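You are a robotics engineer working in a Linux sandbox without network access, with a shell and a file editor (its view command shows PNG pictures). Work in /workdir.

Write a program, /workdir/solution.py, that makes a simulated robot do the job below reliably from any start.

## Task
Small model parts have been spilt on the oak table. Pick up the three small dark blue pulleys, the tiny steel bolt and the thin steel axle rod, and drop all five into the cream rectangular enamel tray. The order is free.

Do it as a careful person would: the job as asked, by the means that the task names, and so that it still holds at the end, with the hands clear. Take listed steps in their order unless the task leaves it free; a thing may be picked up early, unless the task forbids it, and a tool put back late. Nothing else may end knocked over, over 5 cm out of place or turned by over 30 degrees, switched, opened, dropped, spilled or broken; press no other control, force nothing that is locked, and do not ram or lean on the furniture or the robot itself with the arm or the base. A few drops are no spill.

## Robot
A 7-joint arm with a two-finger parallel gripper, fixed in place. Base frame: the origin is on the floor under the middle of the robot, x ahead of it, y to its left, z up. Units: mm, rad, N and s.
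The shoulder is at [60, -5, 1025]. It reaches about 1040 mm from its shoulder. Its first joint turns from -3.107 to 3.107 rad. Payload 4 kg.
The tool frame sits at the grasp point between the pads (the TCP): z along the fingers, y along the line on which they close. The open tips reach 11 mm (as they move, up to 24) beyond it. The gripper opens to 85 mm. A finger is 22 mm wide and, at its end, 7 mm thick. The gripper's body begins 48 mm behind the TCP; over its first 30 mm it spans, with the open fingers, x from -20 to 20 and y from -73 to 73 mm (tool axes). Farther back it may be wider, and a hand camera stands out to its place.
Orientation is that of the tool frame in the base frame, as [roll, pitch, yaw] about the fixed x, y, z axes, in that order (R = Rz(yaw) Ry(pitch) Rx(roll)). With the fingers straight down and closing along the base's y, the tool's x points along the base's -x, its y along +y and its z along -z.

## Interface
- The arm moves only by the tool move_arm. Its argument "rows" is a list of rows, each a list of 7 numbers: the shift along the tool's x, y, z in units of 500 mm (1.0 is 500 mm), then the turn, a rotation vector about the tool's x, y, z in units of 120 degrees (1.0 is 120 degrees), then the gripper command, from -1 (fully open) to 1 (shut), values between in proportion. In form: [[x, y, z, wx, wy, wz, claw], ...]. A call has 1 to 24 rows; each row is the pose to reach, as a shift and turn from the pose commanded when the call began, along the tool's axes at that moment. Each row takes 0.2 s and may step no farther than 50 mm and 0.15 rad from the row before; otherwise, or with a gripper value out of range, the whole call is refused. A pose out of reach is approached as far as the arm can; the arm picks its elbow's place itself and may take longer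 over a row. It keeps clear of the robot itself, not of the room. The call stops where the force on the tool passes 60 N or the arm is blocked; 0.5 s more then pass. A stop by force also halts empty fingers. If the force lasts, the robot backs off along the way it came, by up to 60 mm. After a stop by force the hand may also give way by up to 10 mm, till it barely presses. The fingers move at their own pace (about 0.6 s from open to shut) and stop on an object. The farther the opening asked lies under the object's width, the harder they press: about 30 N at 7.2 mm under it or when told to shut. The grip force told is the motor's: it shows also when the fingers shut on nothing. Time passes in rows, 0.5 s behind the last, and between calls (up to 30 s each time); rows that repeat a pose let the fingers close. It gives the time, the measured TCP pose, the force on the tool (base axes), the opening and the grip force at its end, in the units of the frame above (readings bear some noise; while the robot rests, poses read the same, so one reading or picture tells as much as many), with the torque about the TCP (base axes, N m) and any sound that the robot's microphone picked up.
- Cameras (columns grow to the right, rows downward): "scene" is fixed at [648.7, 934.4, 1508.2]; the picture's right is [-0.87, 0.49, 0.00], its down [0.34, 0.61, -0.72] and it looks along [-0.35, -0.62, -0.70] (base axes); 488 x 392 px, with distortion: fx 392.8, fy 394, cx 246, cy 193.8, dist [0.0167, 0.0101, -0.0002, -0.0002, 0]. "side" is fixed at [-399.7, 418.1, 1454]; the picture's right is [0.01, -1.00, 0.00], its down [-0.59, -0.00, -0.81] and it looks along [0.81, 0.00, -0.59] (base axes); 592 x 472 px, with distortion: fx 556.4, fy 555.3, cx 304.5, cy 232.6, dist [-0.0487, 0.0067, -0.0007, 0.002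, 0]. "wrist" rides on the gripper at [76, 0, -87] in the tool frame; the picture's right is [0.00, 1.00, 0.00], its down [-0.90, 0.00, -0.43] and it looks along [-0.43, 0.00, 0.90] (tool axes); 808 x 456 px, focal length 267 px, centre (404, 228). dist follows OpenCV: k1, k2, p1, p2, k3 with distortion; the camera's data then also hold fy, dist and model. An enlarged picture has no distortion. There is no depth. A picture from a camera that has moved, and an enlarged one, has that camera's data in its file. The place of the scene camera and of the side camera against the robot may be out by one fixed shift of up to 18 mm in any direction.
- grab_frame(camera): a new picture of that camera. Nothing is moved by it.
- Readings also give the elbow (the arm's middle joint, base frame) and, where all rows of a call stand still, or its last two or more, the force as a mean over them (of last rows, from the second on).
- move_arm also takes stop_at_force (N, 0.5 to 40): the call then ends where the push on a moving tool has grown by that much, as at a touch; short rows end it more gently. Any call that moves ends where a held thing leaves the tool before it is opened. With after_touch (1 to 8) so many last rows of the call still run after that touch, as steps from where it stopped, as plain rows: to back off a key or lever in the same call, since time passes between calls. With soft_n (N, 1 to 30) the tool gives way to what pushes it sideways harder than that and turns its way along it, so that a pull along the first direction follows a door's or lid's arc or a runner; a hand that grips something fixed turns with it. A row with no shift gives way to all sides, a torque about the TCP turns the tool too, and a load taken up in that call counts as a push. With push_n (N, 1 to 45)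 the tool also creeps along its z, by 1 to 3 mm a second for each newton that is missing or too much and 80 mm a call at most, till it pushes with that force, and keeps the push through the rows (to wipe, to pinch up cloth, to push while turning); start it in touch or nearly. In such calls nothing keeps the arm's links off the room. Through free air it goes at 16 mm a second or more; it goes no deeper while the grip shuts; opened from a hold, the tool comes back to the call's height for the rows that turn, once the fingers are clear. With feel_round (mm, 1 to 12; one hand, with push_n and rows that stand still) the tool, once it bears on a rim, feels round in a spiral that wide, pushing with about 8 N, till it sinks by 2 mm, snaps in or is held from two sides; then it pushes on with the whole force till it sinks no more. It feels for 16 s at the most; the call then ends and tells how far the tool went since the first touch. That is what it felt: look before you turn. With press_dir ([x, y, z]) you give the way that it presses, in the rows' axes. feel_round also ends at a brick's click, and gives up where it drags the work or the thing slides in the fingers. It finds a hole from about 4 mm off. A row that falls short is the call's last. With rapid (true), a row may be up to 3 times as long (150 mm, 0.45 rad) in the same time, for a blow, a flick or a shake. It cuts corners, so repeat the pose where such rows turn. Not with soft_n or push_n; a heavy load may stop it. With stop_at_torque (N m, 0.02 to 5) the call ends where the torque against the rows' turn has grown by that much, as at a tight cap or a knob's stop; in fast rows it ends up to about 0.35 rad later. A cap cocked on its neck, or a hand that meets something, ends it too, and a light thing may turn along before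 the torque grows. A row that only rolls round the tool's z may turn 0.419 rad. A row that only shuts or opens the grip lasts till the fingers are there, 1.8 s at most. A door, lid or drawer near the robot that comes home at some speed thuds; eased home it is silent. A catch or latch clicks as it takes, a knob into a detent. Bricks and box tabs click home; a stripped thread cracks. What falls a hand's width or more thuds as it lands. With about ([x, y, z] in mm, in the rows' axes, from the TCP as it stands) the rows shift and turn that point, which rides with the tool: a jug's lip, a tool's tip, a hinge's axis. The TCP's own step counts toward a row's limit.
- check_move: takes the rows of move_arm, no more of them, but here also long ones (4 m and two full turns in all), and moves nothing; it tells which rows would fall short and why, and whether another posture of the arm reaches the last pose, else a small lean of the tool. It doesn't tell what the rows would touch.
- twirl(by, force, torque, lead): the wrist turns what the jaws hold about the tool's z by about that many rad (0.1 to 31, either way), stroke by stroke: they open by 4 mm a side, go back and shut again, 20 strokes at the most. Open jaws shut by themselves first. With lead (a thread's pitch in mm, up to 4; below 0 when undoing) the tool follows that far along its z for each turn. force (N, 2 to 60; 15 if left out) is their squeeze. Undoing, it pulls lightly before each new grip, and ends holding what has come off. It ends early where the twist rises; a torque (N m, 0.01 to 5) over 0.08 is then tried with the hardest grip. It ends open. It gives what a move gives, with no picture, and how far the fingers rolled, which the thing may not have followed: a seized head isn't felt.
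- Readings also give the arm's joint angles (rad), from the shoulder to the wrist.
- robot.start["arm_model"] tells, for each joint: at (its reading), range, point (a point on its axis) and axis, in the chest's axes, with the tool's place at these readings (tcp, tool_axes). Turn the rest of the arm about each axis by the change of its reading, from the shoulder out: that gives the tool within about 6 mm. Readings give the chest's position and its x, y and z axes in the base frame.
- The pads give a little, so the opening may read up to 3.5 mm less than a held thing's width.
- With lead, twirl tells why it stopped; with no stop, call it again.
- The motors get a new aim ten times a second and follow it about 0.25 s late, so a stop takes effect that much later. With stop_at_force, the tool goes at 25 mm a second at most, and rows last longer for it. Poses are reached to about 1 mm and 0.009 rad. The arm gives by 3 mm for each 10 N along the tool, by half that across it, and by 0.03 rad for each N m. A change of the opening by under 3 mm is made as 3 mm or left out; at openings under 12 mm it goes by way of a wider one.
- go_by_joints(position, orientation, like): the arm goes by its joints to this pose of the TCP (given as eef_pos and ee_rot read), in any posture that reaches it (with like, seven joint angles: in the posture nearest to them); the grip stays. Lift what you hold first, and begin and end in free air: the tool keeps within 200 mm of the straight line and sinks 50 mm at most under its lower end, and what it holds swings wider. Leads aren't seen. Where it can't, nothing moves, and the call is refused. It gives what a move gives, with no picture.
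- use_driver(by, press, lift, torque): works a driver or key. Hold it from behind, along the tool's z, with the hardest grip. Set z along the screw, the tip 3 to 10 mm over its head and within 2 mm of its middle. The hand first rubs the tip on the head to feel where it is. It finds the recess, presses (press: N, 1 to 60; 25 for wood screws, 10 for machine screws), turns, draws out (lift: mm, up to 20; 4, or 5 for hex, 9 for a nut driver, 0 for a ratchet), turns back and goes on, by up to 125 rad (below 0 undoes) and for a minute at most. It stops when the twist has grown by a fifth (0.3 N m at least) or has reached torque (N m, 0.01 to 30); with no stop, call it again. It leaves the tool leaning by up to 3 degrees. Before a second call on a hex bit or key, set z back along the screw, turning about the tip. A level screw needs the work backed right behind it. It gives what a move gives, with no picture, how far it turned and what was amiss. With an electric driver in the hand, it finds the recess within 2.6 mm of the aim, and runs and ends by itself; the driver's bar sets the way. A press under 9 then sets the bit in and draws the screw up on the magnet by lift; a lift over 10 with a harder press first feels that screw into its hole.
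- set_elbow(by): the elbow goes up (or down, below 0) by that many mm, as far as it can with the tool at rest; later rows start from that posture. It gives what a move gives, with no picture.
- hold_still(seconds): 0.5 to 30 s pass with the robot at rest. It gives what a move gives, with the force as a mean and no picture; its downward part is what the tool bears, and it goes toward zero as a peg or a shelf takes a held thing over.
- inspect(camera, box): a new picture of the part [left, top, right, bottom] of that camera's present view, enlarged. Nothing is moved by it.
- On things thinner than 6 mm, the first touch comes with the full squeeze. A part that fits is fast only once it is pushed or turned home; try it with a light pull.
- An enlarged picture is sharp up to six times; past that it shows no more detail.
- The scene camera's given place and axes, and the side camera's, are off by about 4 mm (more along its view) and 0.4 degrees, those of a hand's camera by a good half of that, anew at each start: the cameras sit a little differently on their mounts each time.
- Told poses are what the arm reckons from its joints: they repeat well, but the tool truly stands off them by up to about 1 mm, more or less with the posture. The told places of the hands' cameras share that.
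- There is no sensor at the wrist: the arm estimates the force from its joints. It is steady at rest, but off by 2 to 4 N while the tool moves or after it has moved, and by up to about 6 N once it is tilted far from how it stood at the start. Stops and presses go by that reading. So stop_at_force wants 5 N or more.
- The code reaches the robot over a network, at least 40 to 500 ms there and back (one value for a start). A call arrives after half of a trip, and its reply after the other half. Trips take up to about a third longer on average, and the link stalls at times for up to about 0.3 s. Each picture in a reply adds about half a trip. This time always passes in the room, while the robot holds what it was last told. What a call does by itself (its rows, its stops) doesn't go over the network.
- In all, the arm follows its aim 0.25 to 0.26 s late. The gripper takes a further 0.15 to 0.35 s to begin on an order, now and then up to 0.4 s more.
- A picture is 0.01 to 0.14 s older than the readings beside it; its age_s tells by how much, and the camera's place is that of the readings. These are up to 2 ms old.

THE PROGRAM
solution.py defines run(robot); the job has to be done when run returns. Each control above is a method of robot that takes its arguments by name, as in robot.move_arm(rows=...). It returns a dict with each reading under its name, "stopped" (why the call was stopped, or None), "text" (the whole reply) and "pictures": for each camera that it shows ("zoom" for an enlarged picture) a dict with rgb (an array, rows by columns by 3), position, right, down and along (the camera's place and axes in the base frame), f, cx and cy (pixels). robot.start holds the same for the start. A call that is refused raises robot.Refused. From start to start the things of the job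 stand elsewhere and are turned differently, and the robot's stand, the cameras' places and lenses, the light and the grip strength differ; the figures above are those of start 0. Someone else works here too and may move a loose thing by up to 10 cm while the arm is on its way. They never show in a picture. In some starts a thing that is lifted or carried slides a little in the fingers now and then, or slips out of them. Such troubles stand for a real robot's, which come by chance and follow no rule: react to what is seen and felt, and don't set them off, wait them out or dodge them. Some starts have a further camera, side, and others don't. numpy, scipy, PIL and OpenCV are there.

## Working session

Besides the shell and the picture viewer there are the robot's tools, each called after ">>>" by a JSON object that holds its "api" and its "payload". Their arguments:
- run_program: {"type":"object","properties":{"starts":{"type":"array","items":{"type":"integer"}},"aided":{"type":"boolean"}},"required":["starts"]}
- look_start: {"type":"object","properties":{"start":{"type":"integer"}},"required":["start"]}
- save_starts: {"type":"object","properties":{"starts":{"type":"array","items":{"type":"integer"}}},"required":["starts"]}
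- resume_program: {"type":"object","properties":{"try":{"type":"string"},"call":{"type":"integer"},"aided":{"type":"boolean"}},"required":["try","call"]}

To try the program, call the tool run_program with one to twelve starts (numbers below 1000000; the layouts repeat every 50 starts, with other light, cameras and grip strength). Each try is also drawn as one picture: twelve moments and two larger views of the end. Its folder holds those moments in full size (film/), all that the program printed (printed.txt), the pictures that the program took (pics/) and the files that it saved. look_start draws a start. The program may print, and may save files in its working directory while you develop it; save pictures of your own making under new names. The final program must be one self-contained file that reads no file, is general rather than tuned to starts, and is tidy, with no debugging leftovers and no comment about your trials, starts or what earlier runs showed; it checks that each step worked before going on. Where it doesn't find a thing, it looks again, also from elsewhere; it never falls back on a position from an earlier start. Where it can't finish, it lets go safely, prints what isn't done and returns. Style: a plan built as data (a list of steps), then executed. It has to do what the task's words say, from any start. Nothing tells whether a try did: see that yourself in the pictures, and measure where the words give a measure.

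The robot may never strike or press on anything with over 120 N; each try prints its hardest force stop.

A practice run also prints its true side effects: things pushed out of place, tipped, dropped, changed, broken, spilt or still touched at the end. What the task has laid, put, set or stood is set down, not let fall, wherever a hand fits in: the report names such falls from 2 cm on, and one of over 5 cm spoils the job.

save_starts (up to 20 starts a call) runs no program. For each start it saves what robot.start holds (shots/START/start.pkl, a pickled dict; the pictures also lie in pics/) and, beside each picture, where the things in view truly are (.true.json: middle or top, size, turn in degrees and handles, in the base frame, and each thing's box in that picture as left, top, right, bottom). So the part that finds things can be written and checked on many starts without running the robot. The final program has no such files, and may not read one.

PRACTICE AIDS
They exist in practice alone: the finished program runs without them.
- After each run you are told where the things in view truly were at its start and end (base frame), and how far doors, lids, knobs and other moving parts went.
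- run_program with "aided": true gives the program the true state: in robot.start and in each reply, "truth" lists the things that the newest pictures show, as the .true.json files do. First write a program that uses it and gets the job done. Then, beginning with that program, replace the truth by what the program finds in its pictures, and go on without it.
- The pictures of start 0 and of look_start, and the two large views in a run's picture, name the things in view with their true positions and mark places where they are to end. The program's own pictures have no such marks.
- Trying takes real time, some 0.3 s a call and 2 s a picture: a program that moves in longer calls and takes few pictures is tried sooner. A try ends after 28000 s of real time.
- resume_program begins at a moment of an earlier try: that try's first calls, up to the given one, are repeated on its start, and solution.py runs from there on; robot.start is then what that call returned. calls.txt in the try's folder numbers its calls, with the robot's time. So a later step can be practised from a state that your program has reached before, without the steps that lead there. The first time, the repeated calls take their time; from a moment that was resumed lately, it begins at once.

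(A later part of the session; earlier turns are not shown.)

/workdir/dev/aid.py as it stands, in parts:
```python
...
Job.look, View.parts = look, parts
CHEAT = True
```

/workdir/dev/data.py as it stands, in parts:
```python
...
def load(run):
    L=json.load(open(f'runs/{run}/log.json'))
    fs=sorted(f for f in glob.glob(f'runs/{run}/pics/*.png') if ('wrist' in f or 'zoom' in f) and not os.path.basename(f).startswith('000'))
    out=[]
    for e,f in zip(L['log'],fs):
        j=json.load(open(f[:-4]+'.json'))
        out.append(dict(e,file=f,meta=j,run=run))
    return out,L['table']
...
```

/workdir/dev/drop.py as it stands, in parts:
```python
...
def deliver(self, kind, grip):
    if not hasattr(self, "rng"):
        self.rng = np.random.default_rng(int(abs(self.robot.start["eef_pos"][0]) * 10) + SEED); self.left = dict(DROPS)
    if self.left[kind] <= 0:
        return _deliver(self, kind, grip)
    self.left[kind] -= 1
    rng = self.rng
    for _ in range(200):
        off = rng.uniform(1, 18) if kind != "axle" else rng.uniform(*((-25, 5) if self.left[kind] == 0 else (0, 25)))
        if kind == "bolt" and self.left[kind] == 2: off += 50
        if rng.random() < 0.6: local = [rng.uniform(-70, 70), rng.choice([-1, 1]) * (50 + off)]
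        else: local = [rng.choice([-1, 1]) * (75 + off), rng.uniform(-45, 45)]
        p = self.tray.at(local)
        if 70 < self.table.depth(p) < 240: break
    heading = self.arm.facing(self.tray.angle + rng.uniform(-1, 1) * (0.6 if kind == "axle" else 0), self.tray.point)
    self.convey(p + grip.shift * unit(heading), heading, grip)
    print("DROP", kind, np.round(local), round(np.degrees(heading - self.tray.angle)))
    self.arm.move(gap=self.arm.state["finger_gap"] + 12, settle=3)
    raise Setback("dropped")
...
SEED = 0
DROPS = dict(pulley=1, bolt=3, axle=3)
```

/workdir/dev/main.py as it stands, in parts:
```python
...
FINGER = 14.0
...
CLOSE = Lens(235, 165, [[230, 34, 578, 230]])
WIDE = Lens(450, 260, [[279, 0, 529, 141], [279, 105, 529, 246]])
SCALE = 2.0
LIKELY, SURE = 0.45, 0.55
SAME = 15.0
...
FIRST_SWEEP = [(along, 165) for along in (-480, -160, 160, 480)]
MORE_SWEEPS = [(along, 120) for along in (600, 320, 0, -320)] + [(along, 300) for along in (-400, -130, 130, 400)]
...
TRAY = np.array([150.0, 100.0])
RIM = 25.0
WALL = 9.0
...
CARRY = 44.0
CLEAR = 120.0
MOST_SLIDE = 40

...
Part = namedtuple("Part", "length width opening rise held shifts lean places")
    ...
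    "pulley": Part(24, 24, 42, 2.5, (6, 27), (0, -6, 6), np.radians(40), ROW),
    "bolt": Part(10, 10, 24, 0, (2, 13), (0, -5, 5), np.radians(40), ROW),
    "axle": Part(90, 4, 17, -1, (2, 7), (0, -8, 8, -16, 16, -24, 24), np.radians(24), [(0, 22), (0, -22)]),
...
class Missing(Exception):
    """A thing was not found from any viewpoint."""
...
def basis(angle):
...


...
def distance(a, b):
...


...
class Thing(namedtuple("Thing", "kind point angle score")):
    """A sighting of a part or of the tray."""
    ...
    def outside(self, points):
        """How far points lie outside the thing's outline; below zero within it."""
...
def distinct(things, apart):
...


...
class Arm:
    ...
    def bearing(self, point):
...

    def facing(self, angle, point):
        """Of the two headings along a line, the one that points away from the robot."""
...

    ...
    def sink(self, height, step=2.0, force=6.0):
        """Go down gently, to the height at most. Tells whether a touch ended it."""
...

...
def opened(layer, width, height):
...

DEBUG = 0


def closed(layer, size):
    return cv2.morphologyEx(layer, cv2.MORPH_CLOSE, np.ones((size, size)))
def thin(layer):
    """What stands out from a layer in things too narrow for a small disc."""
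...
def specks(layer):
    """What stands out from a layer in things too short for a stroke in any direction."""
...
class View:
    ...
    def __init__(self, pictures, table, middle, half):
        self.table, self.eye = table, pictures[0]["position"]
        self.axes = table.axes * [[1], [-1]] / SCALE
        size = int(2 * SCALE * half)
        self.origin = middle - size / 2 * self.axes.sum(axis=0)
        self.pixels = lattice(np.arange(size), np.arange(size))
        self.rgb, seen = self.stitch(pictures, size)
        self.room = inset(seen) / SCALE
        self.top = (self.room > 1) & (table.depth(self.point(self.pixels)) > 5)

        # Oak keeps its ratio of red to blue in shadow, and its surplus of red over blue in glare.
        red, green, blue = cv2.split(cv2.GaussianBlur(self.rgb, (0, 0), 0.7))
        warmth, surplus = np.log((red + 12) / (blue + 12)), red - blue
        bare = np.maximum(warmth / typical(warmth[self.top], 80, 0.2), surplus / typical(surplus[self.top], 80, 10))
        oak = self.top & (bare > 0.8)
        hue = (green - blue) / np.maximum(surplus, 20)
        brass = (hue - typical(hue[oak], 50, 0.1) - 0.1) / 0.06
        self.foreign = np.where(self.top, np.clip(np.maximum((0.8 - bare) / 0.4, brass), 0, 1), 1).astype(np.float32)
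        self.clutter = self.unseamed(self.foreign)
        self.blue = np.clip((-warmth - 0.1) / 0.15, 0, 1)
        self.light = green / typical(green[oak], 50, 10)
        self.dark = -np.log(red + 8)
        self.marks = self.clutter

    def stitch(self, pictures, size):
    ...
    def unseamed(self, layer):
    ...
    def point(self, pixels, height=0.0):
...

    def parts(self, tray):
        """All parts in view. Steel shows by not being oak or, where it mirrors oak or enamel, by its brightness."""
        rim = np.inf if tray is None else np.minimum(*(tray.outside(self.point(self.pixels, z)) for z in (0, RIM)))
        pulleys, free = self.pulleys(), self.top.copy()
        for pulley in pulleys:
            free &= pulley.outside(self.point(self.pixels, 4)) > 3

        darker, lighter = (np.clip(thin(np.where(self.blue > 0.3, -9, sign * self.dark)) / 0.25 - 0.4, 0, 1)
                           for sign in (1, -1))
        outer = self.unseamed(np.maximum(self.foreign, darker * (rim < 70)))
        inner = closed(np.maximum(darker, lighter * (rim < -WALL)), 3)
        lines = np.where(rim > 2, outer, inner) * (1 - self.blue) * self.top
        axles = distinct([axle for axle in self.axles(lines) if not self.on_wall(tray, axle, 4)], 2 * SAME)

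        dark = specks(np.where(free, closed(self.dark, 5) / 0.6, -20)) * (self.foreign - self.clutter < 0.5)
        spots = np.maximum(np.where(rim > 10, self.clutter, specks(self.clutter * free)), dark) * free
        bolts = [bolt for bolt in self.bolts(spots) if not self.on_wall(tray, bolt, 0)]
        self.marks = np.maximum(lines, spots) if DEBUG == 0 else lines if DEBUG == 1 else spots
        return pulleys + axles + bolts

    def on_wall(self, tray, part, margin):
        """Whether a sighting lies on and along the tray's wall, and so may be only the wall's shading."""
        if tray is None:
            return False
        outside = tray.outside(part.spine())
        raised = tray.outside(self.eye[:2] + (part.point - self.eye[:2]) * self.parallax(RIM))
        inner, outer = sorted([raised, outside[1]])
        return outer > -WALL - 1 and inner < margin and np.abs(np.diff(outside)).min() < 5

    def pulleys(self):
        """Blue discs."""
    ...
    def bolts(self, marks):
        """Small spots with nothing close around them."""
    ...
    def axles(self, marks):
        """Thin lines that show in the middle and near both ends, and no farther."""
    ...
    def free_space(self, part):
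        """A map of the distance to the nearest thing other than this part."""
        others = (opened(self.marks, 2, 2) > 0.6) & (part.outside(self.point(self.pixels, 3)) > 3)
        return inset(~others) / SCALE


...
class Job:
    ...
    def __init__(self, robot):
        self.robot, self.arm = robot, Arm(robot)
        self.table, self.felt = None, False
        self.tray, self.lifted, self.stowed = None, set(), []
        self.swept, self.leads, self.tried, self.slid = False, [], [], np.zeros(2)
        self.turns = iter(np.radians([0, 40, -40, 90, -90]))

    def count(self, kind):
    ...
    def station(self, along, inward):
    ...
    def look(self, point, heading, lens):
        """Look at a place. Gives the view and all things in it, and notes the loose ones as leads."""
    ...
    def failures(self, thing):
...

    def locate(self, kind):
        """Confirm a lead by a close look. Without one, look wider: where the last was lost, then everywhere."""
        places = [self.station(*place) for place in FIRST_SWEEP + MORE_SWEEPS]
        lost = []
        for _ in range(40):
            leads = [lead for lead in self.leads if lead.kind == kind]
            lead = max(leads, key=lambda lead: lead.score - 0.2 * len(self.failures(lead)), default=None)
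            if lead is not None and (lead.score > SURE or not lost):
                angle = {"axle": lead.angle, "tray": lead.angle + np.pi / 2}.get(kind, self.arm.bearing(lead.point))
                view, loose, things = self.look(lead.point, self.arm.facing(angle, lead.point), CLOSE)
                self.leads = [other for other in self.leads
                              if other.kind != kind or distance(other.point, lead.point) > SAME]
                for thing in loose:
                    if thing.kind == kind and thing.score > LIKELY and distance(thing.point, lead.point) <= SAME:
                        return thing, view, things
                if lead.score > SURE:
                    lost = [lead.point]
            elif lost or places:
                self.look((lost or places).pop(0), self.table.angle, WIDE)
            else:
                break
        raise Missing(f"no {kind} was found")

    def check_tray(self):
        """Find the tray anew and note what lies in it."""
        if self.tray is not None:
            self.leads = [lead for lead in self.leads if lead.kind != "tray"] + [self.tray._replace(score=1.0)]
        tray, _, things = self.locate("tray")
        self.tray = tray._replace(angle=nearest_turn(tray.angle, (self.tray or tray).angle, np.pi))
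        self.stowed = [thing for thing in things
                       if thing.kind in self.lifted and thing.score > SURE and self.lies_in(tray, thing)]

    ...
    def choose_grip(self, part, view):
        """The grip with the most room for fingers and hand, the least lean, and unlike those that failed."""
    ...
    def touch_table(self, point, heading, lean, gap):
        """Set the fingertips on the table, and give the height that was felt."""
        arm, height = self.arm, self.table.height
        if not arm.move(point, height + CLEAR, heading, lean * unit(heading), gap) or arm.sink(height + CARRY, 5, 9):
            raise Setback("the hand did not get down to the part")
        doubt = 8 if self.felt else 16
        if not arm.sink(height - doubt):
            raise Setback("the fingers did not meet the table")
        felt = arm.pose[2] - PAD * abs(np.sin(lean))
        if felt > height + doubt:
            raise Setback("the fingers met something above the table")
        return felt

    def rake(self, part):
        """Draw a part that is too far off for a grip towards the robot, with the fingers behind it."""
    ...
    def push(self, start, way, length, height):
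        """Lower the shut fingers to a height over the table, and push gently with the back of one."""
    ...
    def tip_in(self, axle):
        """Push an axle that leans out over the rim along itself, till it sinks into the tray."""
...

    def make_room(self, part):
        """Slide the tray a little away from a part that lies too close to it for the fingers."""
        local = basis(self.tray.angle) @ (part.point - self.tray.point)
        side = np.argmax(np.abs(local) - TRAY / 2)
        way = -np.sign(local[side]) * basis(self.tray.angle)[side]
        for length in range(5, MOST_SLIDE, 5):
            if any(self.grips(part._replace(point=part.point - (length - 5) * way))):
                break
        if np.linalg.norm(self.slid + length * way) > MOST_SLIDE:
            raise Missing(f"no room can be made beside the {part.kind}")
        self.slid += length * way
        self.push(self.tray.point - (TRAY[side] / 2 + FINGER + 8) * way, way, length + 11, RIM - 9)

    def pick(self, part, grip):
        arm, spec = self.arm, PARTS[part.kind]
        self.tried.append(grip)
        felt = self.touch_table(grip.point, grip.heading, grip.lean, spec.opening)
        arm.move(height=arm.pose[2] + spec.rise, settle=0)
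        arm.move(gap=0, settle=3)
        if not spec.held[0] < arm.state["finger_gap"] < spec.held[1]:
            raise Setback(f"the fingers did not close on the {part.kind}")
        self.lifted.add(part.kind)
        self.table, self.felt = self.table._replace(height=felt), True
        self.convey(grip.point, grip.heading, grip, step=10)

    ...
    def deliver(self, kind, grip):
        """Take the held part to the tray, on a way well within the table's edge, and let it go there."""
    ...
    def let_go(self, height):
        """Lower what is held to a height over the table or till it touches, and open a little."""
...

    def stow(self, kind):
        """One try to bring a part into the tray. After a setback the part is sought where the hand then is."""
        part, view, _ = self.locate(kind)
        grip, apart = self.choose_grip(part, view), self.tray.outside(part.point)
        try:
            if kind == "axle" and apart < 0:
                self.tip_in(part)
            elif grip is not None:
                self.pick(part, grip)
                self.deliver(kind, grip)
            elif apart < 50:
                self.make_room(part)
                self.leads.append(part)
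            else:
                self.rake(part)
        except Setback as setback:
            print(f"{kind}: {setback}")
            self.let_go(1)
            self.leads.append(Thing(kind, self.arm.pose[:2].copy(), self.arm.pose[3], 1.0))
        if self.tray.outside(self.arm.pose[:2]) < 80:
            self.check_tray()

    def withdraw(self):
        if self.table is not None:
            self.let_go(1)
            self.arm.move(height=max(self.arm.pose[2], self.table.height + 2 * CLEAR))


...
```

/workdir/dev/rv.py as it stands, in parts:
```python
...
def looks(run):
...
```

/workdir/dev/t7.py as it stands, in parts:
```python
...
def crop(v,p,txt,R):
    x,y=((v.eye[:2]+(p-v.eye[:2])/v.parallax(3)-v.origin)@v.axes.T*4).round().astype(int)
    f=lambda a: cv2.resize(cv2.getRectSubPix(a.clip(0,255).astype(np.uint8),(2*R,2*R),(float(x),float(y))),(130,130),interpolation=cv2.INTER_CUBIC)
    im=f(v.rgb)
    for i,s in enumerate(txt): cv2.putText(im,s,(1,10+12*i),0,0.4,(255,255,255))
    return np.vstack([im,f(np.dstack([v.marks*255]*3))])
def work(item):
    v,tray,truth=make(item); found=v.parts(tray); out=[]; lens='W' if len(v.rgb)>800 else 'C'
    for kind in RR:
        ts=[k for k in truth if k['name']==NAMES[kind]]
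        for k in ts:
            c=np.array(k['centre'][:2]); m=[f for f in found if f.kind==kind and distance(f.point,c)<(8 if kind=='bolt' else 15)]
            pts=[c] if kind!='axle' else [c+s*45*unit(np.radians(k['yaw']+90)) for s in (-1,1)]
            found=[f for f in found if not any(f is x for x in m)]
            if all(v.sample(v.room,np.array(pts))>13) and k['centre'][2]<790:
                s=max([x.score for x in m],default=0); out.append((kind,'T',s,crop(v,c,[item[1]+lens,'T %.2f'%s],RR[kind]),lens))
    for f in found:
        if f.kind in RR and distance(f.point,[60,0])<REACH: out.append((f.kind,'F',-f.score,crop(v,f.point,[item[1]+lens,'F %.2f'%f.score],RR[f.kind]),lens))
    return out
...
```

View /workdir/v/a.png

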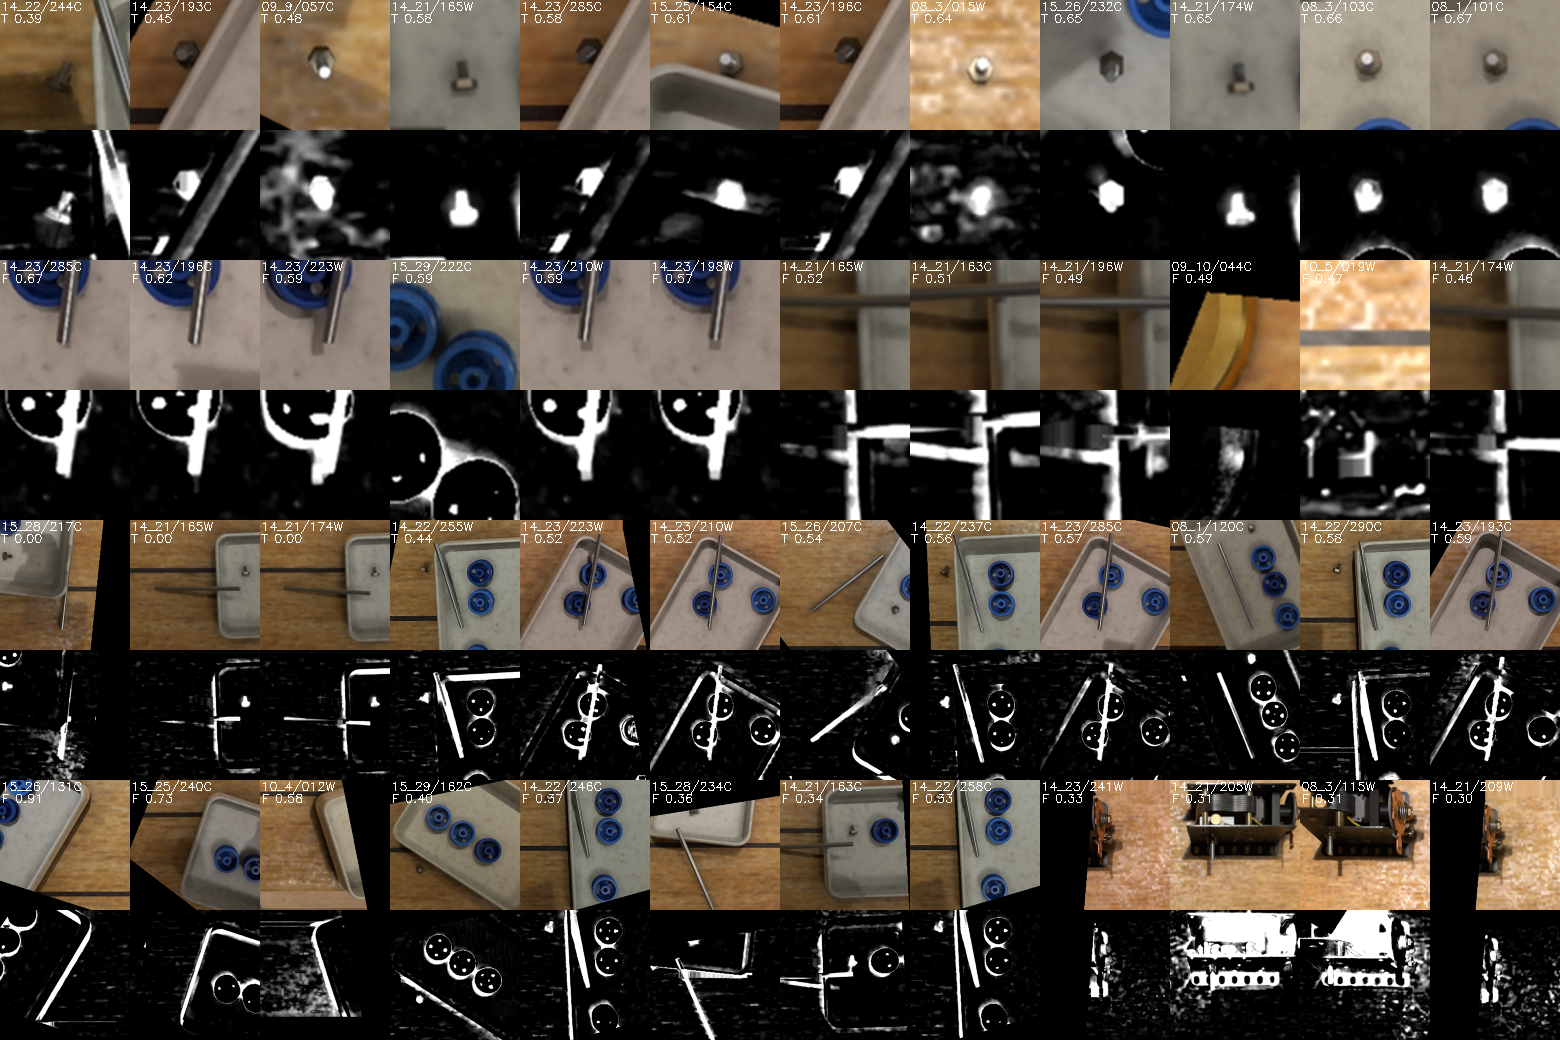

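```bash
cd /workdir && python3 - <<'E'
s=open('dev/main.py').read()
def rep(a,b):
    global s
    assert s.count(a)==1,a
    s=s.replace(a,b)
def between(a,b,new):
    global s
    i=s.index(a); j=s.index(b,i); s=s[:i]+new+s[j:]
rep('DEBUG = 0\n\n\n','')
between('    def parts(self, tray):','    def on_wall(self','''    def parts(self, tray):
        """All parts in view. Steel shows by not being oak or, where it mirrors oak or enamel, by its brightness."""
        rim = np.inf if tray is None else np.minimum(*(tray.outside(self.point(self.pixels, z)) for z in (0, RIM)))
        found = self.pulleys()
        found += distinct([axle for axle in self.axles(self.lines(rim)) if not self.on_wall(tray, axle, 7)], 2 * SAME)
        return found + [bolt for bolt in self.bolts(self.spots(rim, found)) if not self.on_wall(tray, bolt, 0)]

    def lines(self, rim):
        """A map in which an axle shows, given how far each pixel lies outside the tray."""
        darker, lighter = (np.clip(thin(np.where(self.blue > 0.3, -9, sign * self.dark)) / 0.25 - 0.4, 0, 1)
                           for sign in (1, -1))
        outer = self.unseamed(np.maximum(self.foreign, darker * (rim < 70)))
        inner = closed(np.maximum(darker, lighter * (rim < -WALL)), 3)
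        return np.where(rim > 2, outer, inner) * (1 - self.blue) * self.top

    def spots(self, rim, larger):
        """A map in which a bolt shows, with the tray and the larger parts wiped from it."""
        free = self.top.copy()
        for part in larger:
            if part.score > LIKELY:
                free &= part.outside(self.point(self.pixels, 4)) > 3
        dark = specks(np.where(free, closed(self.dark, 5) / 0.6, -20)) * (self.foreign - self.clutter < 0.5)
        return np.maximum(np.where(rim > 10, self.clutter, specks(self.clutter * free)), dark) * free

''')
rep('        self.marks = self.clutter\n','')
rep('opened(self.marks, 2, 2)','opened(self.clutter, 2, 2)')

between('    def locate(self, kind):','    def check_tray(self):','''    def follow(self, kind):
        """Confirm a lead by a close look; where a strong one is gone, look wider around its place."""
        lost = []
        for _ in range(10):
            leads = [lead for lead in self.leads if lead.kind == kind and len(self.failures(lead)) < 5]
            lead = max(leads, key=lambda lead: lead.score - 0.2 * len(self.failures(lead)), default=None)
            if lead is not None and (lead.score > SURE or not lost):
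                angle = {"axle": lead.angle, "tray": lead.angle + np.pi / 2}.get(kind, self.arm.bearing(lead.point))
                view, loose, things = self.look(lead.point, self.arm.facing(angle, lead.point), CLOSE)
                self.leads = [other for other in self.leads
                              if other.kind != kind or distance(other.point, lead.point) > SAME]
                least = FAINT if kind in self.missed else SURE
                for thing in things if kind == "axle" else loose:
                    if thing.kind == kind and thing.score > least and distance(thing.point, lead.point) <= SAME:
                        return thing, view, things
                if lead.score > SURE:
                    lost = [lead.point]
            elif lost:
                self.look(lost.pop(), self.table.angle, WIDE)
            else:
                break
        return None

    def locate(self, kind):
        """Follow the leads and, failing that, search the table. After a vain search fainter sightings will do."""
        found = self.follow(kind)
        for place in FIRST_SWEEP + MORE_SWEEPS:
            if found is None:
                self.look(self.station(*place), self.table.angle, WIDE)
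                found = self.follow(kind)
        if found is None:
            self.missed.add(kind)
            raise Missing(f"no {kind} was found")
        return found

''')
rep('LIKELY, SURE = 0.45, 0.55','FAINT, LIKELY, SURE = 0.4, 0.45, 0.55')
between('    def make_room(self, part):','    def pick(self','''    def make_room(self, part):
        """Slide the tray a little away from a part that lies too close to it to be gripped or seen."""
        local = basis(self.tray.angle) @ (part.point - self.tray.point)
        side = np.argmax(np.abs(local) - TRAY / 2)
        way = -np.sign(local[side]) * basis(self.tray.angle)[side]
        lengths = [length for length in (26, 18, 10) if np.linalg.norm(self.slid + length * way) < MOST_SLIDE]
        if not lengths:
            raise Missing(f"no room can be made beside the {part.kind}")
        self.slid += lengths[0] * way
        self.push(self.tray.point - (TRAY[side] / 2 + FINGER + 8) * way, way, lengths[0] + 11, RIM - 9)
        self.tray = self.tray._replace(point=self.tray.point + lengths[0] * way)
        self.leads.append(part)

''')
rep('MOST_SLIDE = 40','MOST_SLIDE = 45.0')
between('    def stow(self, kind):','    def withdraw(self):','''    def fetch(self, part, view):
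        """Take a part to the tray or, where it can't be gripped as it lies, change that first."""
        grip, apart = self.choose_grip(part, view), self.tray.outside(part.point)
        if part.kind == "axle" and apart < 0:
            self.tip_in(part)
        elif grip is not None:
            self.pick(part, grip)
            self.deliver(part.kind, grip)
        elif apart < NEAR:
            self.make_room(part)
        else:
            self.rake(part)

    def stow(self, kind):
        """One try to bring a part into the tray. After a setback the part is sought where the hand then is."""
        slip, self.slip = self.slip, None
        try:
            found = self.follow(kind)
            if found is None and slip is not None and slip.kind == kind and self.tray.outside(slip.point) < NEAR:
                self.make_room(slip)
            else:
                self.fetch(*(found or self.locate(kind))[:2])
        except Setback as setback:
            print(f"{kind}: {setback}")
            self.let_go(1)
            self.slip = Thing(kind, self.arm.pose[:2].copy(), self.arm.pose[3], 1.0)
            self.leads.append(self.slip)
        if self.tray.outside(self.arm.pose[:2]) < NEAR:
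            self.check_tray()

''')
rep('MOST_SLIDE = 45.0','NEAR = 80.0\nMOST_SLIDE = 45.0')
between('        self.tray, self.lifted, self.stowed','        self.turns =','''        self.tray, self.slid, self.stowed = None, np.zeros(2), []
        self.swept, self.leads, self.missed = False, [], set()
        self.tried, self.lifted, self.slip = [], set(), None
''')
rep('arm.sink(height + CARRY, 5, 9)','arm.sink(height + RIM + 10, 5, 9)')
rep('Part(10, 10, 24, 0, (2, 13), (0, -5, 5)','Part(10, 10, 24, 0.5, (2, 13), (0, -5, 5)')
open('dev/main.py','w').write(s)

s=open('dev/t7.py').read()
s=s.replace("found=v.parts(tray); out=[]","found=v.parts(tray); out=[]; rim=np.inf if tray is None else np.minimum(*(tray.outside(v.point(v.pixels, z)) for z in (0, RIM))); v.marks=v.lines(rim)")
open('dev/t7.py','w').write(s)
s=open('dev/rv.py').read()
s=s.replace("v.marks*255","v.clutter*255")
open('dev/rv.py','w').write(s)
s=open('dev/drop.py').read()
s=s.replace('if kind == "bolt" and self.left[kind] == 2: off += 50','pass').replace("pulley=1, bolt=3, axle=3","pulley=1, bolt=2, axle=2").replace("rng.uniform(1, 18)","rng.uniform(0, 12)").replace("(-25, 5)","(-30, -5)").replace("(0, 25)","(-2, 15)")
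s=s.replace("if self.tray is None: pass","").replace("70 < self","50 < self")
open('dev/drop.py','w').write(s)
E
sed -i 's/^CHEAT = True/CHEAT = False/' dev/aid.py; cat dev/main.py dev/drop.py dev/aid.py dev/log.py > solution.py; python3 -c "import solution"; python3 dev/t6.py 011 012 013
```

```text
011_start0 23: 46:p 69:pp 102:ppp 123:pppb81 159:pppa66b81
011_start2 23: 46:p 68:pp 91:ppp 105:ppp 125:pppb92 155:pppa90b92
011_start3 25: 49:p 72:ppb35 94:ppp 115:pppb86b40 135:pppa85b85b39
012_start12 24: 46:p 68:pp 90:ppp 110:pppb85 130:pppa88b84
012_start13 24: 58:p 95:pp 118:ppp 135:pppb76 166:pppa89b75
012_start14 25: 47:p 70:pp 93:ppp 111:pppb83 131:pppa86b82
012_start16 24: 47:p 69:pp 91:ppp 112:pppb87 144:pppa85b89
012_start17 23: 46:p 69:pp 91:ppp 111:pppb83 131:pppa95b84
012_start6 25: 49:p71 81:pp71 102:ppp70 138:ppp70b90 167:ppp73a70b91
012_start7 25: 50: 58:p 80:pp 101:ppp 118:pppb87 121:pppb89 209:pppa93b89
012_start8 24: 47:p 70:pp 89:ppp 110:pppb88 151:pppa90b87
013_start1 25: 50:p 74:pp 96:ppp 118:pppb83 137:pppa88b84
013_start10 25: 51:p 76:pp 98:ppp 117:pppb93 140:pppa85b91
013_start11 23: 47:p 72:pp 95:ppp 116:pppb93 139:pppa91b91
013_start15 23: 48:p 73:pp 96:ppp 118:pppb90 139:pppa82b91
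013_start18 25: 50:p 75:pp 97:ppp 119:pppb87 140:pppa94b85
013_start4 25: 50:p 74:pp 112:ppp 133:pppb91 154:pppa74b92
013_start5 23: 47:p 71:pp 94:ppp 117:pppb88 139:pppa84b88
013_start9 23: 47:p 71:pp 90:pp 126:ppp 147:pppb86 168:pppa95b87
```

>>> {"api": "run_program", "payload": {"starts": [69,71,72,73,74,76], "aided": true}}

```text
start 69: the program ran to its end; ended at 1398 s after 692 calls; force stops 0; side effects: none; picture: runs/016_start69/film.png
truly, at the start (base frame, mm): small blue pulley middle [368.0, 467.0, 765.0], turned -42.0 degrees; enamel parts tray middle [518.0, 247.0, 772.0], turned 160.0 degrees; small blue pulley middle [646.0, 387.0, 765.0], turned -15.0 degrees; small blue pulley middle [420.0, 533.0, 765.0], turned -117.0 degrees; medium steel axle middle [826.0, 181.0, 762.0], turned 104.0 degrees; medium perforated strip middle [612.0, 470.0, 761.0], turned -41.0 degrees; brass flywheel middle [541.0, 583.0, 764.0], turned -45.0 degrees
truly, at the end (base frame, mm): small blue pulley middle [524.0, 222.0, 769.0], turned -64.0 degrees; enamel parts tray middle [478.0, 223.0, 772.0], turned 162.0 degrees; small blue pulley middle [468.0, 241.0, 769.0], turned -70.0 degrees; small blue pulley middle [497.0, 231.0, 769.0], turned 172.0 degrees; medium steel axle middle [551.0, 243.0, 787.0], turned 61.0 degrees; electric motor reversing lever middle [828.0, 363.0, 799.0], turned to 0.0 degrees (shut 0.0, open 28.0); knurled brush cap middle [772.0, 409.0, 814.0], turned -45.0 degrees; electric motor middle [800.0, 397.0, 792.0], turned -45.0 degrees; electric motor shaft middle [771.0, 408.0, 792.0], turned to 0.0 degrees (shut 0.0, open 360.0); nickel motor reversing lever middle [869.0, 473.0, 856.0], turned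 to -0.0 degrees (shut 0.0, open 24.0); crackle black clockwork motor drive shaft middle [978.0, 395.0, 830.0], turned to 0.0 degrees (shut 0.0, open 360.0); smooth black clockwork motor drive shaft middle [1011.0, 350.0, 830.0], turned to 0.0 degrees (shut 0.0, open 360.0); nickel motor brake lever middle [847.0, 463.0, 808.0], turned to -0.0 degrees (shut 0.0, open 20.0); smooth black clockwork motor middle [993.0, 344.0, 798.0], turned 20.0 degrees; crackle black clockwork motor middle [960.0, 389.0, 798.0], turned 20.0 degrees; riveted black clockwork motor drive shaft middle [949.0, 449.0, 830.0], turned to 0.0 degrees (shut 0.0, open 360.0)
truly, parts that move: electric motor shaft turns from 0 (shut) to 360 (open) degrees: 0 at the start, 0 to 0 on the way, 0 at the end; electric motor reversing lever turns from 0 (shut) to 28 (open) degrees: 0 at the start, 0 to 0 on the way, 0 at the end; nickel motor reversing lever turns from 0 (shut) to 24 (open) degrees: -0 at the start, -0 to -0 on the way, -0 at the end; nickel motor brake lever turns from 0 (shut) to 20 (open) degrees: -0 at the start, -0 to -0 on the way, -0 at the end; brown motor brake lever turns from 0 (shut) to 20 (open) degrees: -0 at the start, -0 to -0 on the way, -0 at the end; red motor reversing lever turns from 0 (shut) to 16 (open) degrees: -0 at the start, -0 to -0 on the way, -0 at the end; brown motor reversing lever turns from 0 (shut) to -24 (open) degrees: 0 at the start, 0 to 0 on the way, 0 at the end; red motor brake lever turns from 0 (shut) to 14 (open) degrees: -0 at the start, -0 to -0 on the way, -0 at the end
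DROP pulley [-87.  23.] -180
pulley: dropped
DROP bolt [-80. -12.] -180
bolt: dropped
put the bolt into the tray: no bolt was found
DROP axle [ 27. -53.] -192
axle: dropped
DROP axle [-64. -42.] -191
axle: dropped
put the axle into the tray: no tray was found
put the bolt into the tray: no bolt was found
put the axle into the tray: no axle was found
Not done: put the bolt into the tray; put the axle into the tray

start 71: the program ran to its end; ended at 609 s after 264 calls; force stops 0; side effects: none; picture: runs/016_start71/film.png
truly, at the start (base frame, mm): small blue pulley middle [377.0, 719.0, 765.0], turned 1.0 degrees; enamel parts tray middle [423.0, 451.0, 772.0], turned -43.0 degrees; small blue pulley middle [748.0, 318.0, 765.0], turned 21.0 degrees; small blue pulley middle [282.0, 607.0, 765.0], turned 129.0 degrees; medium steel axle middle [622.0, 255.0, 762.0], turned 38.0 degrees
truly, at the end (base frame, mm): small blue pulley middle [456.0, 433.0, 769.0], turned 69.0 degrees; enamel parts tray middle [442.0, 434.0, 772.0], turned -43.0 degrees; small blue pulley middle [438.0, 453.0, 769.0], turned 140.0 degrees; small blue pulley middle [480.0, 411.0, 769.0], turned -152.0 degrees; small steel bolt middle [418.0, 470.0, 767.0], turned 90.0 degrees; medium steel axle middle [440.0, 393.0, 766.0], turned -127.0 degrees; medium perforated strip middle [612.0, 541.0, 761.0], turned -41.0 degrees; brass flywheel middle [541.0, 654.0, 764.0], turned -45.0 degrees; tie-on ticket middle [614.0, 654.0, 760.0], turned 160.0 degrees; knurled brush cap middle [772.0, 479.0, 814.0], turned -45.0 degrees; electric motor shaft middle [771.0, 478.0, 792.0], turned to 0.0 degrees (shut 0.0, open 360.0)
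truly, parts that move: electric motor shaft turns from 0 (shut) to 360 (open) degrees: 0 at the start, 0 to 0 on the way, 0 at the end; electric motor reversing lever turns from 0 (shut) to 28 (open) degrees: 0 at the start, 0 to 0 on the way, 0 at the end; nickel motor reversing lever turns from 0 (shut) to 24 (open) degrees: -0 at the start, -0 to -0 on the way, -0 at the end; nickel motor brake lever turns from 0 (shut) to 20 (open) degrees: -0 at the start, -0 to -0 on the way, -0 at the end; red motor brake lever turns from 0 (shut) to 14 (open) degrees: -0 at the start, -0 to -0 on the way, -0 at the end; brown motor brake lever turns from 0 (shut) to 20 (open) degrees: -0 at the start, -0 to -0 on the way, -0 at the end; crackle black clockwork motor drive shaft turns from 0 (shut) to 360 (open) degrees: 0 at the start, 0 to 0 on the way, 0 at the end; red motor reversing lever turns from 0 (shut) to 16 (open) degrees: -0 at the start, -0 to -0 on the way, -0 at the end
DROP pulley [85. 22.] 0
pulley: dropped
pulley: the fingers did not close on the pulley
DROP bolt [ 79. -22.] 0
bolt: dropped
put the bolt into the tray: no bolt was found
DROP axle [ 89. -42.] -176
axle: dropped
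DROP axle [-23.  30.] -174
axle: dropped
DROP bolt [-84.  30.] -180
bolt: dropped
All five parts are seen lying in the tray.

start 72: the program ran to its end; ended at 459 s after 234 calls; force stops 0; side effects: none; picture: runs/016_start72/film.png
truly, at the start (base frame, mm): small blue pulley middle [428.0, 593.0, 765.0], turned 68.0 degrees; enamel parts tray middle [489.0, 335.0, 772.0], turned -132.0 degrees; small blue pulley middle [653.0, 163.0, 765.0], turned -168.0 degrees; small blue pulley middle [312.0, 584.0, 765.0], turned 152.0 degrees; medium steel axle middle [747.0, 126.0, 762.0], turned -52.0 degrees
truly, at the end (base frame, mm): small blue pulley middle [471.0, 377.0, 769.0], turned 39.0 degrees; enamel parts tray middle [468.0, 355.0, 772.0], turned -133.0 degrees; small blue pulley middle [451.0, 357.0, 769.0], turned -148.0 degrees; small blue pulley middle [489.0, 398.0, 769.0], turned -80.0 degrees; medium steel axle middle [506.0, 363.0, 777.0], turned -50.0 degrees; electric motor reversing lever middle [792.0, 399.0, 799.0], turned to 0.0 degrees (shut 0.0, open 28.0); knurled brush cap middle [737.0, 444.0, 814.0], turned -45.0 degrees; electric motor middle [765.0, 433.0, 792.0], turned -45.0 degrees; electric motor shaft middle [736.0, 443.0, 792.0], turned to 0.0 degrees (shut 0.0, open 360.0); smooth black clockwork motor drive shaft middle [976.0, 386.0, 830.0], turned to 0.0 degrees (shut 0.0, open 360.0); nickel motor reversing lever middle [833.0, 508.0, 856.0], turned to -0.0 degrees (shut 0.0, open 24.0); crackle black clockwork motor drive shaft middle [942.0, 431.0, 830.0], turned to 0.0 degrees (shut 0.0, open 360.0); smooth black clockwork motor middle [958.0, 380.0, 798.0], turned 20.0 degrees;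 crackle black clockwork motor middle [924.0, 424.0, 798.0], turned 20.0 degrees; nickel motor brake lever middle [811.0, 499.0, 808.0], turned to -0.0 degrees (shut 0.0, open 20.0); riveted black clockwork motor drive shaft middle [914.0, 485.0, 830.0], turned to 0.0 degrees (shut 0.0, open 360.0)
truly, parts that move: electric motor reversing lever turns from 0 (shut) to 28 (open) degrees: 0 at the start, 0 to 0 on the way, 0 at the end; electric motor shaft turns from 0 (shut) to 360 (open) degrees: 0 at the start, 0 to 0 on the way, 0 at the end; nickel motor reversing lever turns from 0 (shut) to 24 (open) degrees: -0 at the start, -0 to -0 on the way, -0 at the end; nickel motor brake lever turns from 0 (shut) to 20 (open) degrees: -0 at the start, -0 to -0 on the way, -0 at the end; brown motor brake lever turns from 0 (shut) to 20 (open) degrees: -0 at the start, -0 to -0 on the way, -0 at the end; brown motor reversing lever turns from 0 (shut) to -24 (open) degrees: 0 at the start, 0 to 0 on the way, 0 at the end; red motor reversing lever turns from 0 (shut) to 16 (open) degrees: -0 at the start, -0 to -0 on the way, -0 at the end; red motor brake lever turns from 0 (shut) to 14 (open) degrees: -0 at the start, -0 to -0 on the way, -0 at the end
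DROP pulley [-29. -53.] 180
pulley: dropped
pulley: the fingers did not close on the pulley
DROP bolt [44. 52.] 180
bolt: dropped
put the bolt into the tray: no bolt was found
DROP axle [34. 58.] 203
axle: dropped
DROP axle [-27.  27.] 194
axle: dropped
put the bolt into the tray: no bolt was found
Not done: put the bolt into the tray

start 73: the program ran to its end; ended at 604 s after 268 calls; force stops 0; side effects: none; picture: runs/016_start73/film.png
truly, at the start (base frame, mm): small blue pulley middle [457.0, 603.0, 765.0], turned -81.0 degrees; enamel parts tray middle [587.0, 336.0, 772.0], turned 15.0 degrees; small blue pulley middle [632.0, 466.0, 765.0], turned 8.0 degrees; small blue pulley middle [499.0, 488.0, 765.0], turned -69.0 degrees; small steel bolt middle [674.0, 415.0, 764.0], turned 93.0 degrees; medium steel axle middle [687.0, 203.0, 762.0], turned -10.0 degrees
truly, at the end (base frame, mm): small blue pulley middle [627.0, 362.0, 769.0], turned -124.0 degrees; enamel parts tray middle [587.0, 336.0, 772.0], turned 15.0 degrees; small blue pulley middle [600.0, 354.0, 769.0], turned 35.0 degrees; small blue pulley middle [570.0, 346.0, 769.0], turned 121.0 degrees; small steel bolt middle [539.0, 337.0, 767.0], turned 106.0 degrees; medium steel axle middle [627.0, 348.0, 775.0], turned 177.0 degrees; knurled brush cap middle [772.0, 480.0, 814.0], turned -45.0 degrees; electric motor shaft middle [771.0, 479.0, 792.0], turned to 0.0 degrees (shut 0.0, open 360.0); electric motor reversing lever middle [828.0, 434.0, 799.0], turned to 0.0 degrees (shut 0.0, open 28.0); electric motor middle [800.0, 468.0, 792.0], turned -45.0 degrees; medium perforated strip middle [611.0, 541.0, 761.0], turned -41.0 degrees; outer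 terminal nut middle [826.0, 428.0, 774.0], turned to -0.0 degrees (shut 0.0, open 360.0); nickel motor reversing lever middle [869.0, 544.0, 856.0], turned to -0.0 degrees (shut 0.0, open 24.0); nickel motor brake lever middle [847.0, 534.0, 808.0], turned to -0.0 degrees (shut 0.0, open 20.0); brown motor brake lever middle [805.0, 588.0, 808.0], turned to -0.0 degrees (shut 0.0, open 20.0); red thread middle [699.0, 628.0, 763.0]
truly, parts that move: electric motor shaft turns from 0 (shut) to 360 (open) degrees: 0 at the start, 0 to 0 on the way, 0 at the end; electric motor reversing lever turns from 0 (shut) to 28 (open) degrees: 0 at the start, 0 to 0 on the way, 0 at the end; nickel motor reversing lever turns from 0 (shut) to 24 (open) degrees: -0 at the start, -0 to -0 on the way, -0 at the end; nickel motor brake lever turns from 0 (shut) to 20 (open) degrees: -0 at the start, -0 to -0 on the way, -0 at the end; brown motor brake lever turns from 0 (shut) to 20 (open) degrees: -0 at the start, -0 to -0 on the way, -0 at the end; red motor brake lever turns from 0 (shut) to 14 (open) degrees: -0 at the start, -0 to -0 on the way, -0 at the end; red motor reversing lever turns from 0 (shut) to 16 (open) degrees: -0 at the start, -0 to -0 on the way, -0 at the end; smooth black clockwork motor drive shaft turns from 0 (shut) to 360 (open) degrees: 0 at the start, 0 to 0 on the way, 0 at the end
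DROP pulley [-65. -50.] 180
pulley: dropped
DROP bolt [ 70. -51.] 180
bolt: dropped
DROP bolt [-32.  61.] 180
bolt: dropped
axle: the fingers did not close on the axle
DROP axle [-67. -62.] 200
axle: dropped
DROP axle [-64.  -8.] 206
axle: dropped
Not done: put the axle into the tray

start 74: the program ran to its end; ended at 616 s after 285 calls; force stops 0; side effects: none; picture: runs/016_start74/film.png
truly, at the start (base frame, mm): small blue pulley middle [295.0, 421.0, 765.0], turned 47.0 degrees; enamel parts tray middle [490.0, 397.0, 772.0], turned 178.0 degrees; small blue pulley middle [448.0, 255.0, 765.0], turned 13.0 degrees; small blue pulley middle [122.0, 578.0, 765.0], turned -92.0 degrees; medium steel axle middle [760.0, 103.0, 762.0], turned 137.0 degrees
truly, at the end (base frame, mm): small blue pulley middle [459.0, 414.0, 769.0], turned 105.0 degrees; enamel parts tray middle [467.0, 398.0, 772.0], turned 177.0 degrees; small blue pulley middle [519.0, 410.0, 769.0], turned -34.0 degrees; small blue pulley middle [485.0, 411.0, 769.0], turned 178.0 degrees; small steel bolt middle [427.0, 415.0, 768.0], turned 69.0 degrees; medium steel axle middle [618.0, 438.0, 762.0], turned 35.0 degrees; electric motor reversing lever middle [828.0, 363.0, 799.0], turned to 0.0 degrees (shut 0.0, open 28.0); knurled brush cap middle [772.0, 409.0, 814.0], turned -45.0 degrees; electric motor middle [800.0, 397.0, 792.0], turned -45.0 degrees; electric motor shaft middle [771.0, 408.0, 792.0], turned to 0.0 degrees (shut 0.0, open 360.0); nickel motor reversing lever middle [869.0, 473.0, 856.0], turned to -0.0 degrees (shut 0.0, open 24.0); crackle black clockwork motor drive shaft middle [978.0, 395.0, 830.0], turned to 0.0 degrees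 (shut 0.0, open 360.0); nickel motor brake lever middle [847.0, 464.0, 808.0], turned to -0.0 degrees (shut 0.0, open 20.0); smooth black clockwork motor drive shaft middle [1011.0, 350.0, 830.0], turned to 0.0 degrees (shut 0.0, open 360.0); crackle black clockwork motor middle [960.0, 389.0, 798.0], turned 20.0 degrees; smooth black clockwork motor middle [993.0, 344.0, 798.0], turned 20.0 degrees
truly, parts that move: electric motor shaft turns from 0 (shut) to 360 (open) degrees: 0 at the start, 0 to 0 on the way, 0 at the end; electric motor reversing lever turns from 0 (shut) to 28 (open) degrees: 0 at the start, 0 to 0 on the way, 0 at the end; nickel motor reversing lever turns from 0 (shut) to 24 (open) degrees: -0 at the start, -0 to -0 on the way, -0 at the end; nickel motor brake lever turns from 0 (shut) to 20 (open) degrees: -0 at the start, -0 to -0 on the way, -0 at the end; brown motor brake lever turns from 0 (shut) to 20 (open) degrees: -0 at the start, -0 to -0 on the way, -0 at the end; red motor reversing lever turns from 0 (shut) to 16 (open) degrees: -0 at the start, -0 to -0 on the way, -0 at the end; red motor brake lever turns from 0 (shut) to 14 (open) degrees: -0 at the start, -0 to -0 on the way, -0 at the end; smooth black clockwork motor drive shaft turns from 0 (shut) to 360 (open) degrees: 0 at the start, 0 to 0 on the way, 0 at the end
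DROP pulley [-76.  41.] -180
pulley: dropped
pulley: the part slipped from the fingers
DROP bolt [-78.  44.] -180
bolt: dropped
DROP bolt [70. 54.] -180
bolt: dropped
DROP axle [-89.  -7.] -214
axle: dropped
put the axle into the tray: no axle was found
put the axle into the tray: no axle was found
Not done: put the axle into the tray

start 76: the program ran to its end; ended at 773 s after 357 calls; force stops 0; side effects: none; picture: runs/016_start76/film.png
truly, at the start (base frame, mm): small blue pulley middle [222.0, 478.0, 765.0], turned -89.0 degrees; enamel parts tray middle [529.0, 379.0, 772.0], turned 14.0 degrees; small blue pulley middle [602.0, 139.0, 765.0], turned 15.0 degrees; small blue pulley middle [175.0, 598.0, 765.0], turned 178.0 degrees; medium steel axle middle [752.0, 116.0, 762.0], turned 168.0 degrees; medium perforated strip middle [611.0, 470.0, 761.0], turned -41.0 degrees; knurled brush cap middle [772.0, 409.0, 814.0], turned -45.0 degrees; electric motor shaft middle [771.0, 408.0, 792.0], turned to 0.0 degrees (shut 0.0, open 360.0); brass flywheel middle [541.0, 584.0, 764.0], turned -45.0 degrees; electric motor middle [800.0, 397.0, 792.0], turned -45.0 degrees; electric motor reversing lever middle [828.0, 363.0, 799.0], turned to 0.0 degrees (shut 0.0, open 28.0)
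truly, at the end (base frame, mm): small blue pulley middle [585.0, 402.0, 769.0], turned -114.0 degrees; enamel parts tray middle [572.0, 387.0, 772.0], turned 14.0 degrees; small blue pulley middle [617.0, 411.0, 769.0], turned 16.0 degrees; small blue pulley middle [556.0, 393.0, 769.0], turned 127.0 degrees; small steel bolt middle [511.0, 330.0, 789.0], turned 158.0 degrees; medium steel axle middle [571.0, 438.0, 787.0], turned 93.0 degrees; electric motor reversing lever middle [828.0, 363.0, 799.0], turned to 0.0 degrees (shut 0.0, open 28.0); knurled brush cap middle [772.0, 409.0, 814.0], turned -45.0 degrees; electric motor middle [800.0, 397.0, 792.0], turned -45.0 degrees; electric motor shaft middle [771.0, 408.0, 792.0], turned to 0.0 degrees (shut 0.0, open 360.0); nickel motor reversing lever middle [869.0, 473.0, 856.0], turned to -0.0 degrees (shut 0.0, open 24.0); crackle black clockwork motor drive shaft middle [978.0, 395.0, 830.0], turned to 0.0 degrees (shut 0.0, open 360.0); smooth black clockwork motor drive shaft middle [1011.0, 350.0, 830.0], turned to 0.0 degrees (shut 0.0, open 360.0); nickel motor brake lever middle [847.0, 464.0, 808.0], turned to -0.0 degrees (shut 0.0, open 20.0); smooth black clockwork motor middle [993.0, 344.0, 798.0], turned 20.0 degrees; crackle black clockwork motor middle [960.0, 389.0, 798.0], turned 20.0 degrees
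truly, parts that move: electric motor shaft turns from 0 (shut) to 360 (open) degrees: 0 at the start, 0 to 0 on the way, 0 at the end; electric motor reversing lever turns from 0 (shut) to 28 (open) degrees: 0 at the start, 0 to 0 on the way, 0 at the end; nickel motor reversing lever turns from 0 (shut) to 24 (open) degrees: -0 at the start, -0 to -0 on the way, -0 at the end; nickel motor brake lever turns from 0 (shut) to 20 (open) degrees: -0 at the start, -0 to -0 on the way, -0 at the end; brown motor brake lever turns from 0 (shut) to 20 (open) degrees: -0 at the start, -0 to -0 on the way, -0 at the end; red motor reversing lever turns from 0 (shut) to 16 (open) degrees: -0 at the start, -0 to -0 on the way, -0 at the end; brown motor reversing lever turns from 0 (shut) to -24 (open) degrees: 0 at the start, 0 to 0 on the way, 0 at the end; red motor brake lever turns from 0 (shut) to 14 (open) degrees: -0 at the start, -0 to -0 on the way, -0 at the end
DROP pulley [-25. -52.] 180
pulley: dropped
pulley: the fingers did not close on the pulley
DROP bolt [86. 24.] 180
bolt: dropped
DROP bolt [77. 42.] 180
bolt: dropped
bolt: the fingers did not close on the bolt
bolt: the fingers did not close on the bolt
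bolt: the fingers did not close on the bolt
DROP axle [ -8. -51.] 168
axle: dropped
put the axle into the tray: no room can be made beside the axle
put the bolt into the tray: no bolt was found
put the axle into the tray: no axle was found
Not done: put the bolt into the tray; put the axle into the tray
```

```bash
cd /workdir && python3 dev/traylook.py 016_start{69,71,72,73,74,76}; for r in 69 72 73 76; do echo $r $(grep -o "^# \(make_room\|tip_in\|pick\) \['[a-z]*" runs/016_start$r/log.txt | cut -c3- | sed "s/ \['/:/" | uniq -c); done; python3 - <<'E'
import json
for r in (69,71,72):
    L=json.load(open(f'/workdir/runs/016_start{r}/looks.json')); last=None
    for i,l in enumerate(L):
        b=[t['centre'] for t in l['truth'] if t['name']=='small steel bolt']
        if b and b!=last: print(r,i,b,[t['centre'][:2] for t in l['truth'] if 'enamel parts' in t['name']]); last=b
E
```

```text
69 4 pick:pulley 1 pick:bolt 1 make_room:bolt 1 pick:axle 1 make_room:axle 1 pick:axle 1 make_room:axle
72 5 pick:pulley 1 pick:bolt 1 make_room:bolt 2 pick:axle
73 4 pick:pulley 3 pick:bolt 3 pick:axle 11 tip_in:axle
76 5 pick:pulley 1 pick:bolt 1 make_room:bolt 1 pick:bolt 1 make_room:bolt 3 pick:bolt 1 pick:axle 1 make_room:axle
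69 2 [[614.0, 86.0, 764.0]] [[518.0, 247.0]]
69 15 [[591.0, 234.0, 789.0]] [[518.0, 247.0]]
69 19 [[561.0, 244.0, 789.0]] [[489.0, 257.0]]
69 40 [[547.0, 223.0, 767.0]] [[481.0, 233.0]]
69 51 [[545.0, 214.0, 767.0]] [[478.0, 223.0]]
71 2 [[602.0, 491.0, 764.0]] [[423.0, 451.0]]
71 16 [[355.0, 541.0, 763.0]] [[423.0, 451.0]]
71 52 [[495.0, 332.0, 763.0]] [[460.0, 417.0]]
71 56 [[418.0, 470.0, 767.0]] [[442.0, 434.0]]
72 2 [[687.0, 147.0, 764.0]] [[489.0, 335.0]]
72 17 [[499.0, 273.0, 789.0]] [[489.0, 335.0]]
72 20 [[478.0, 293.0, 789.0]] [[468.0, 355.0]]
```

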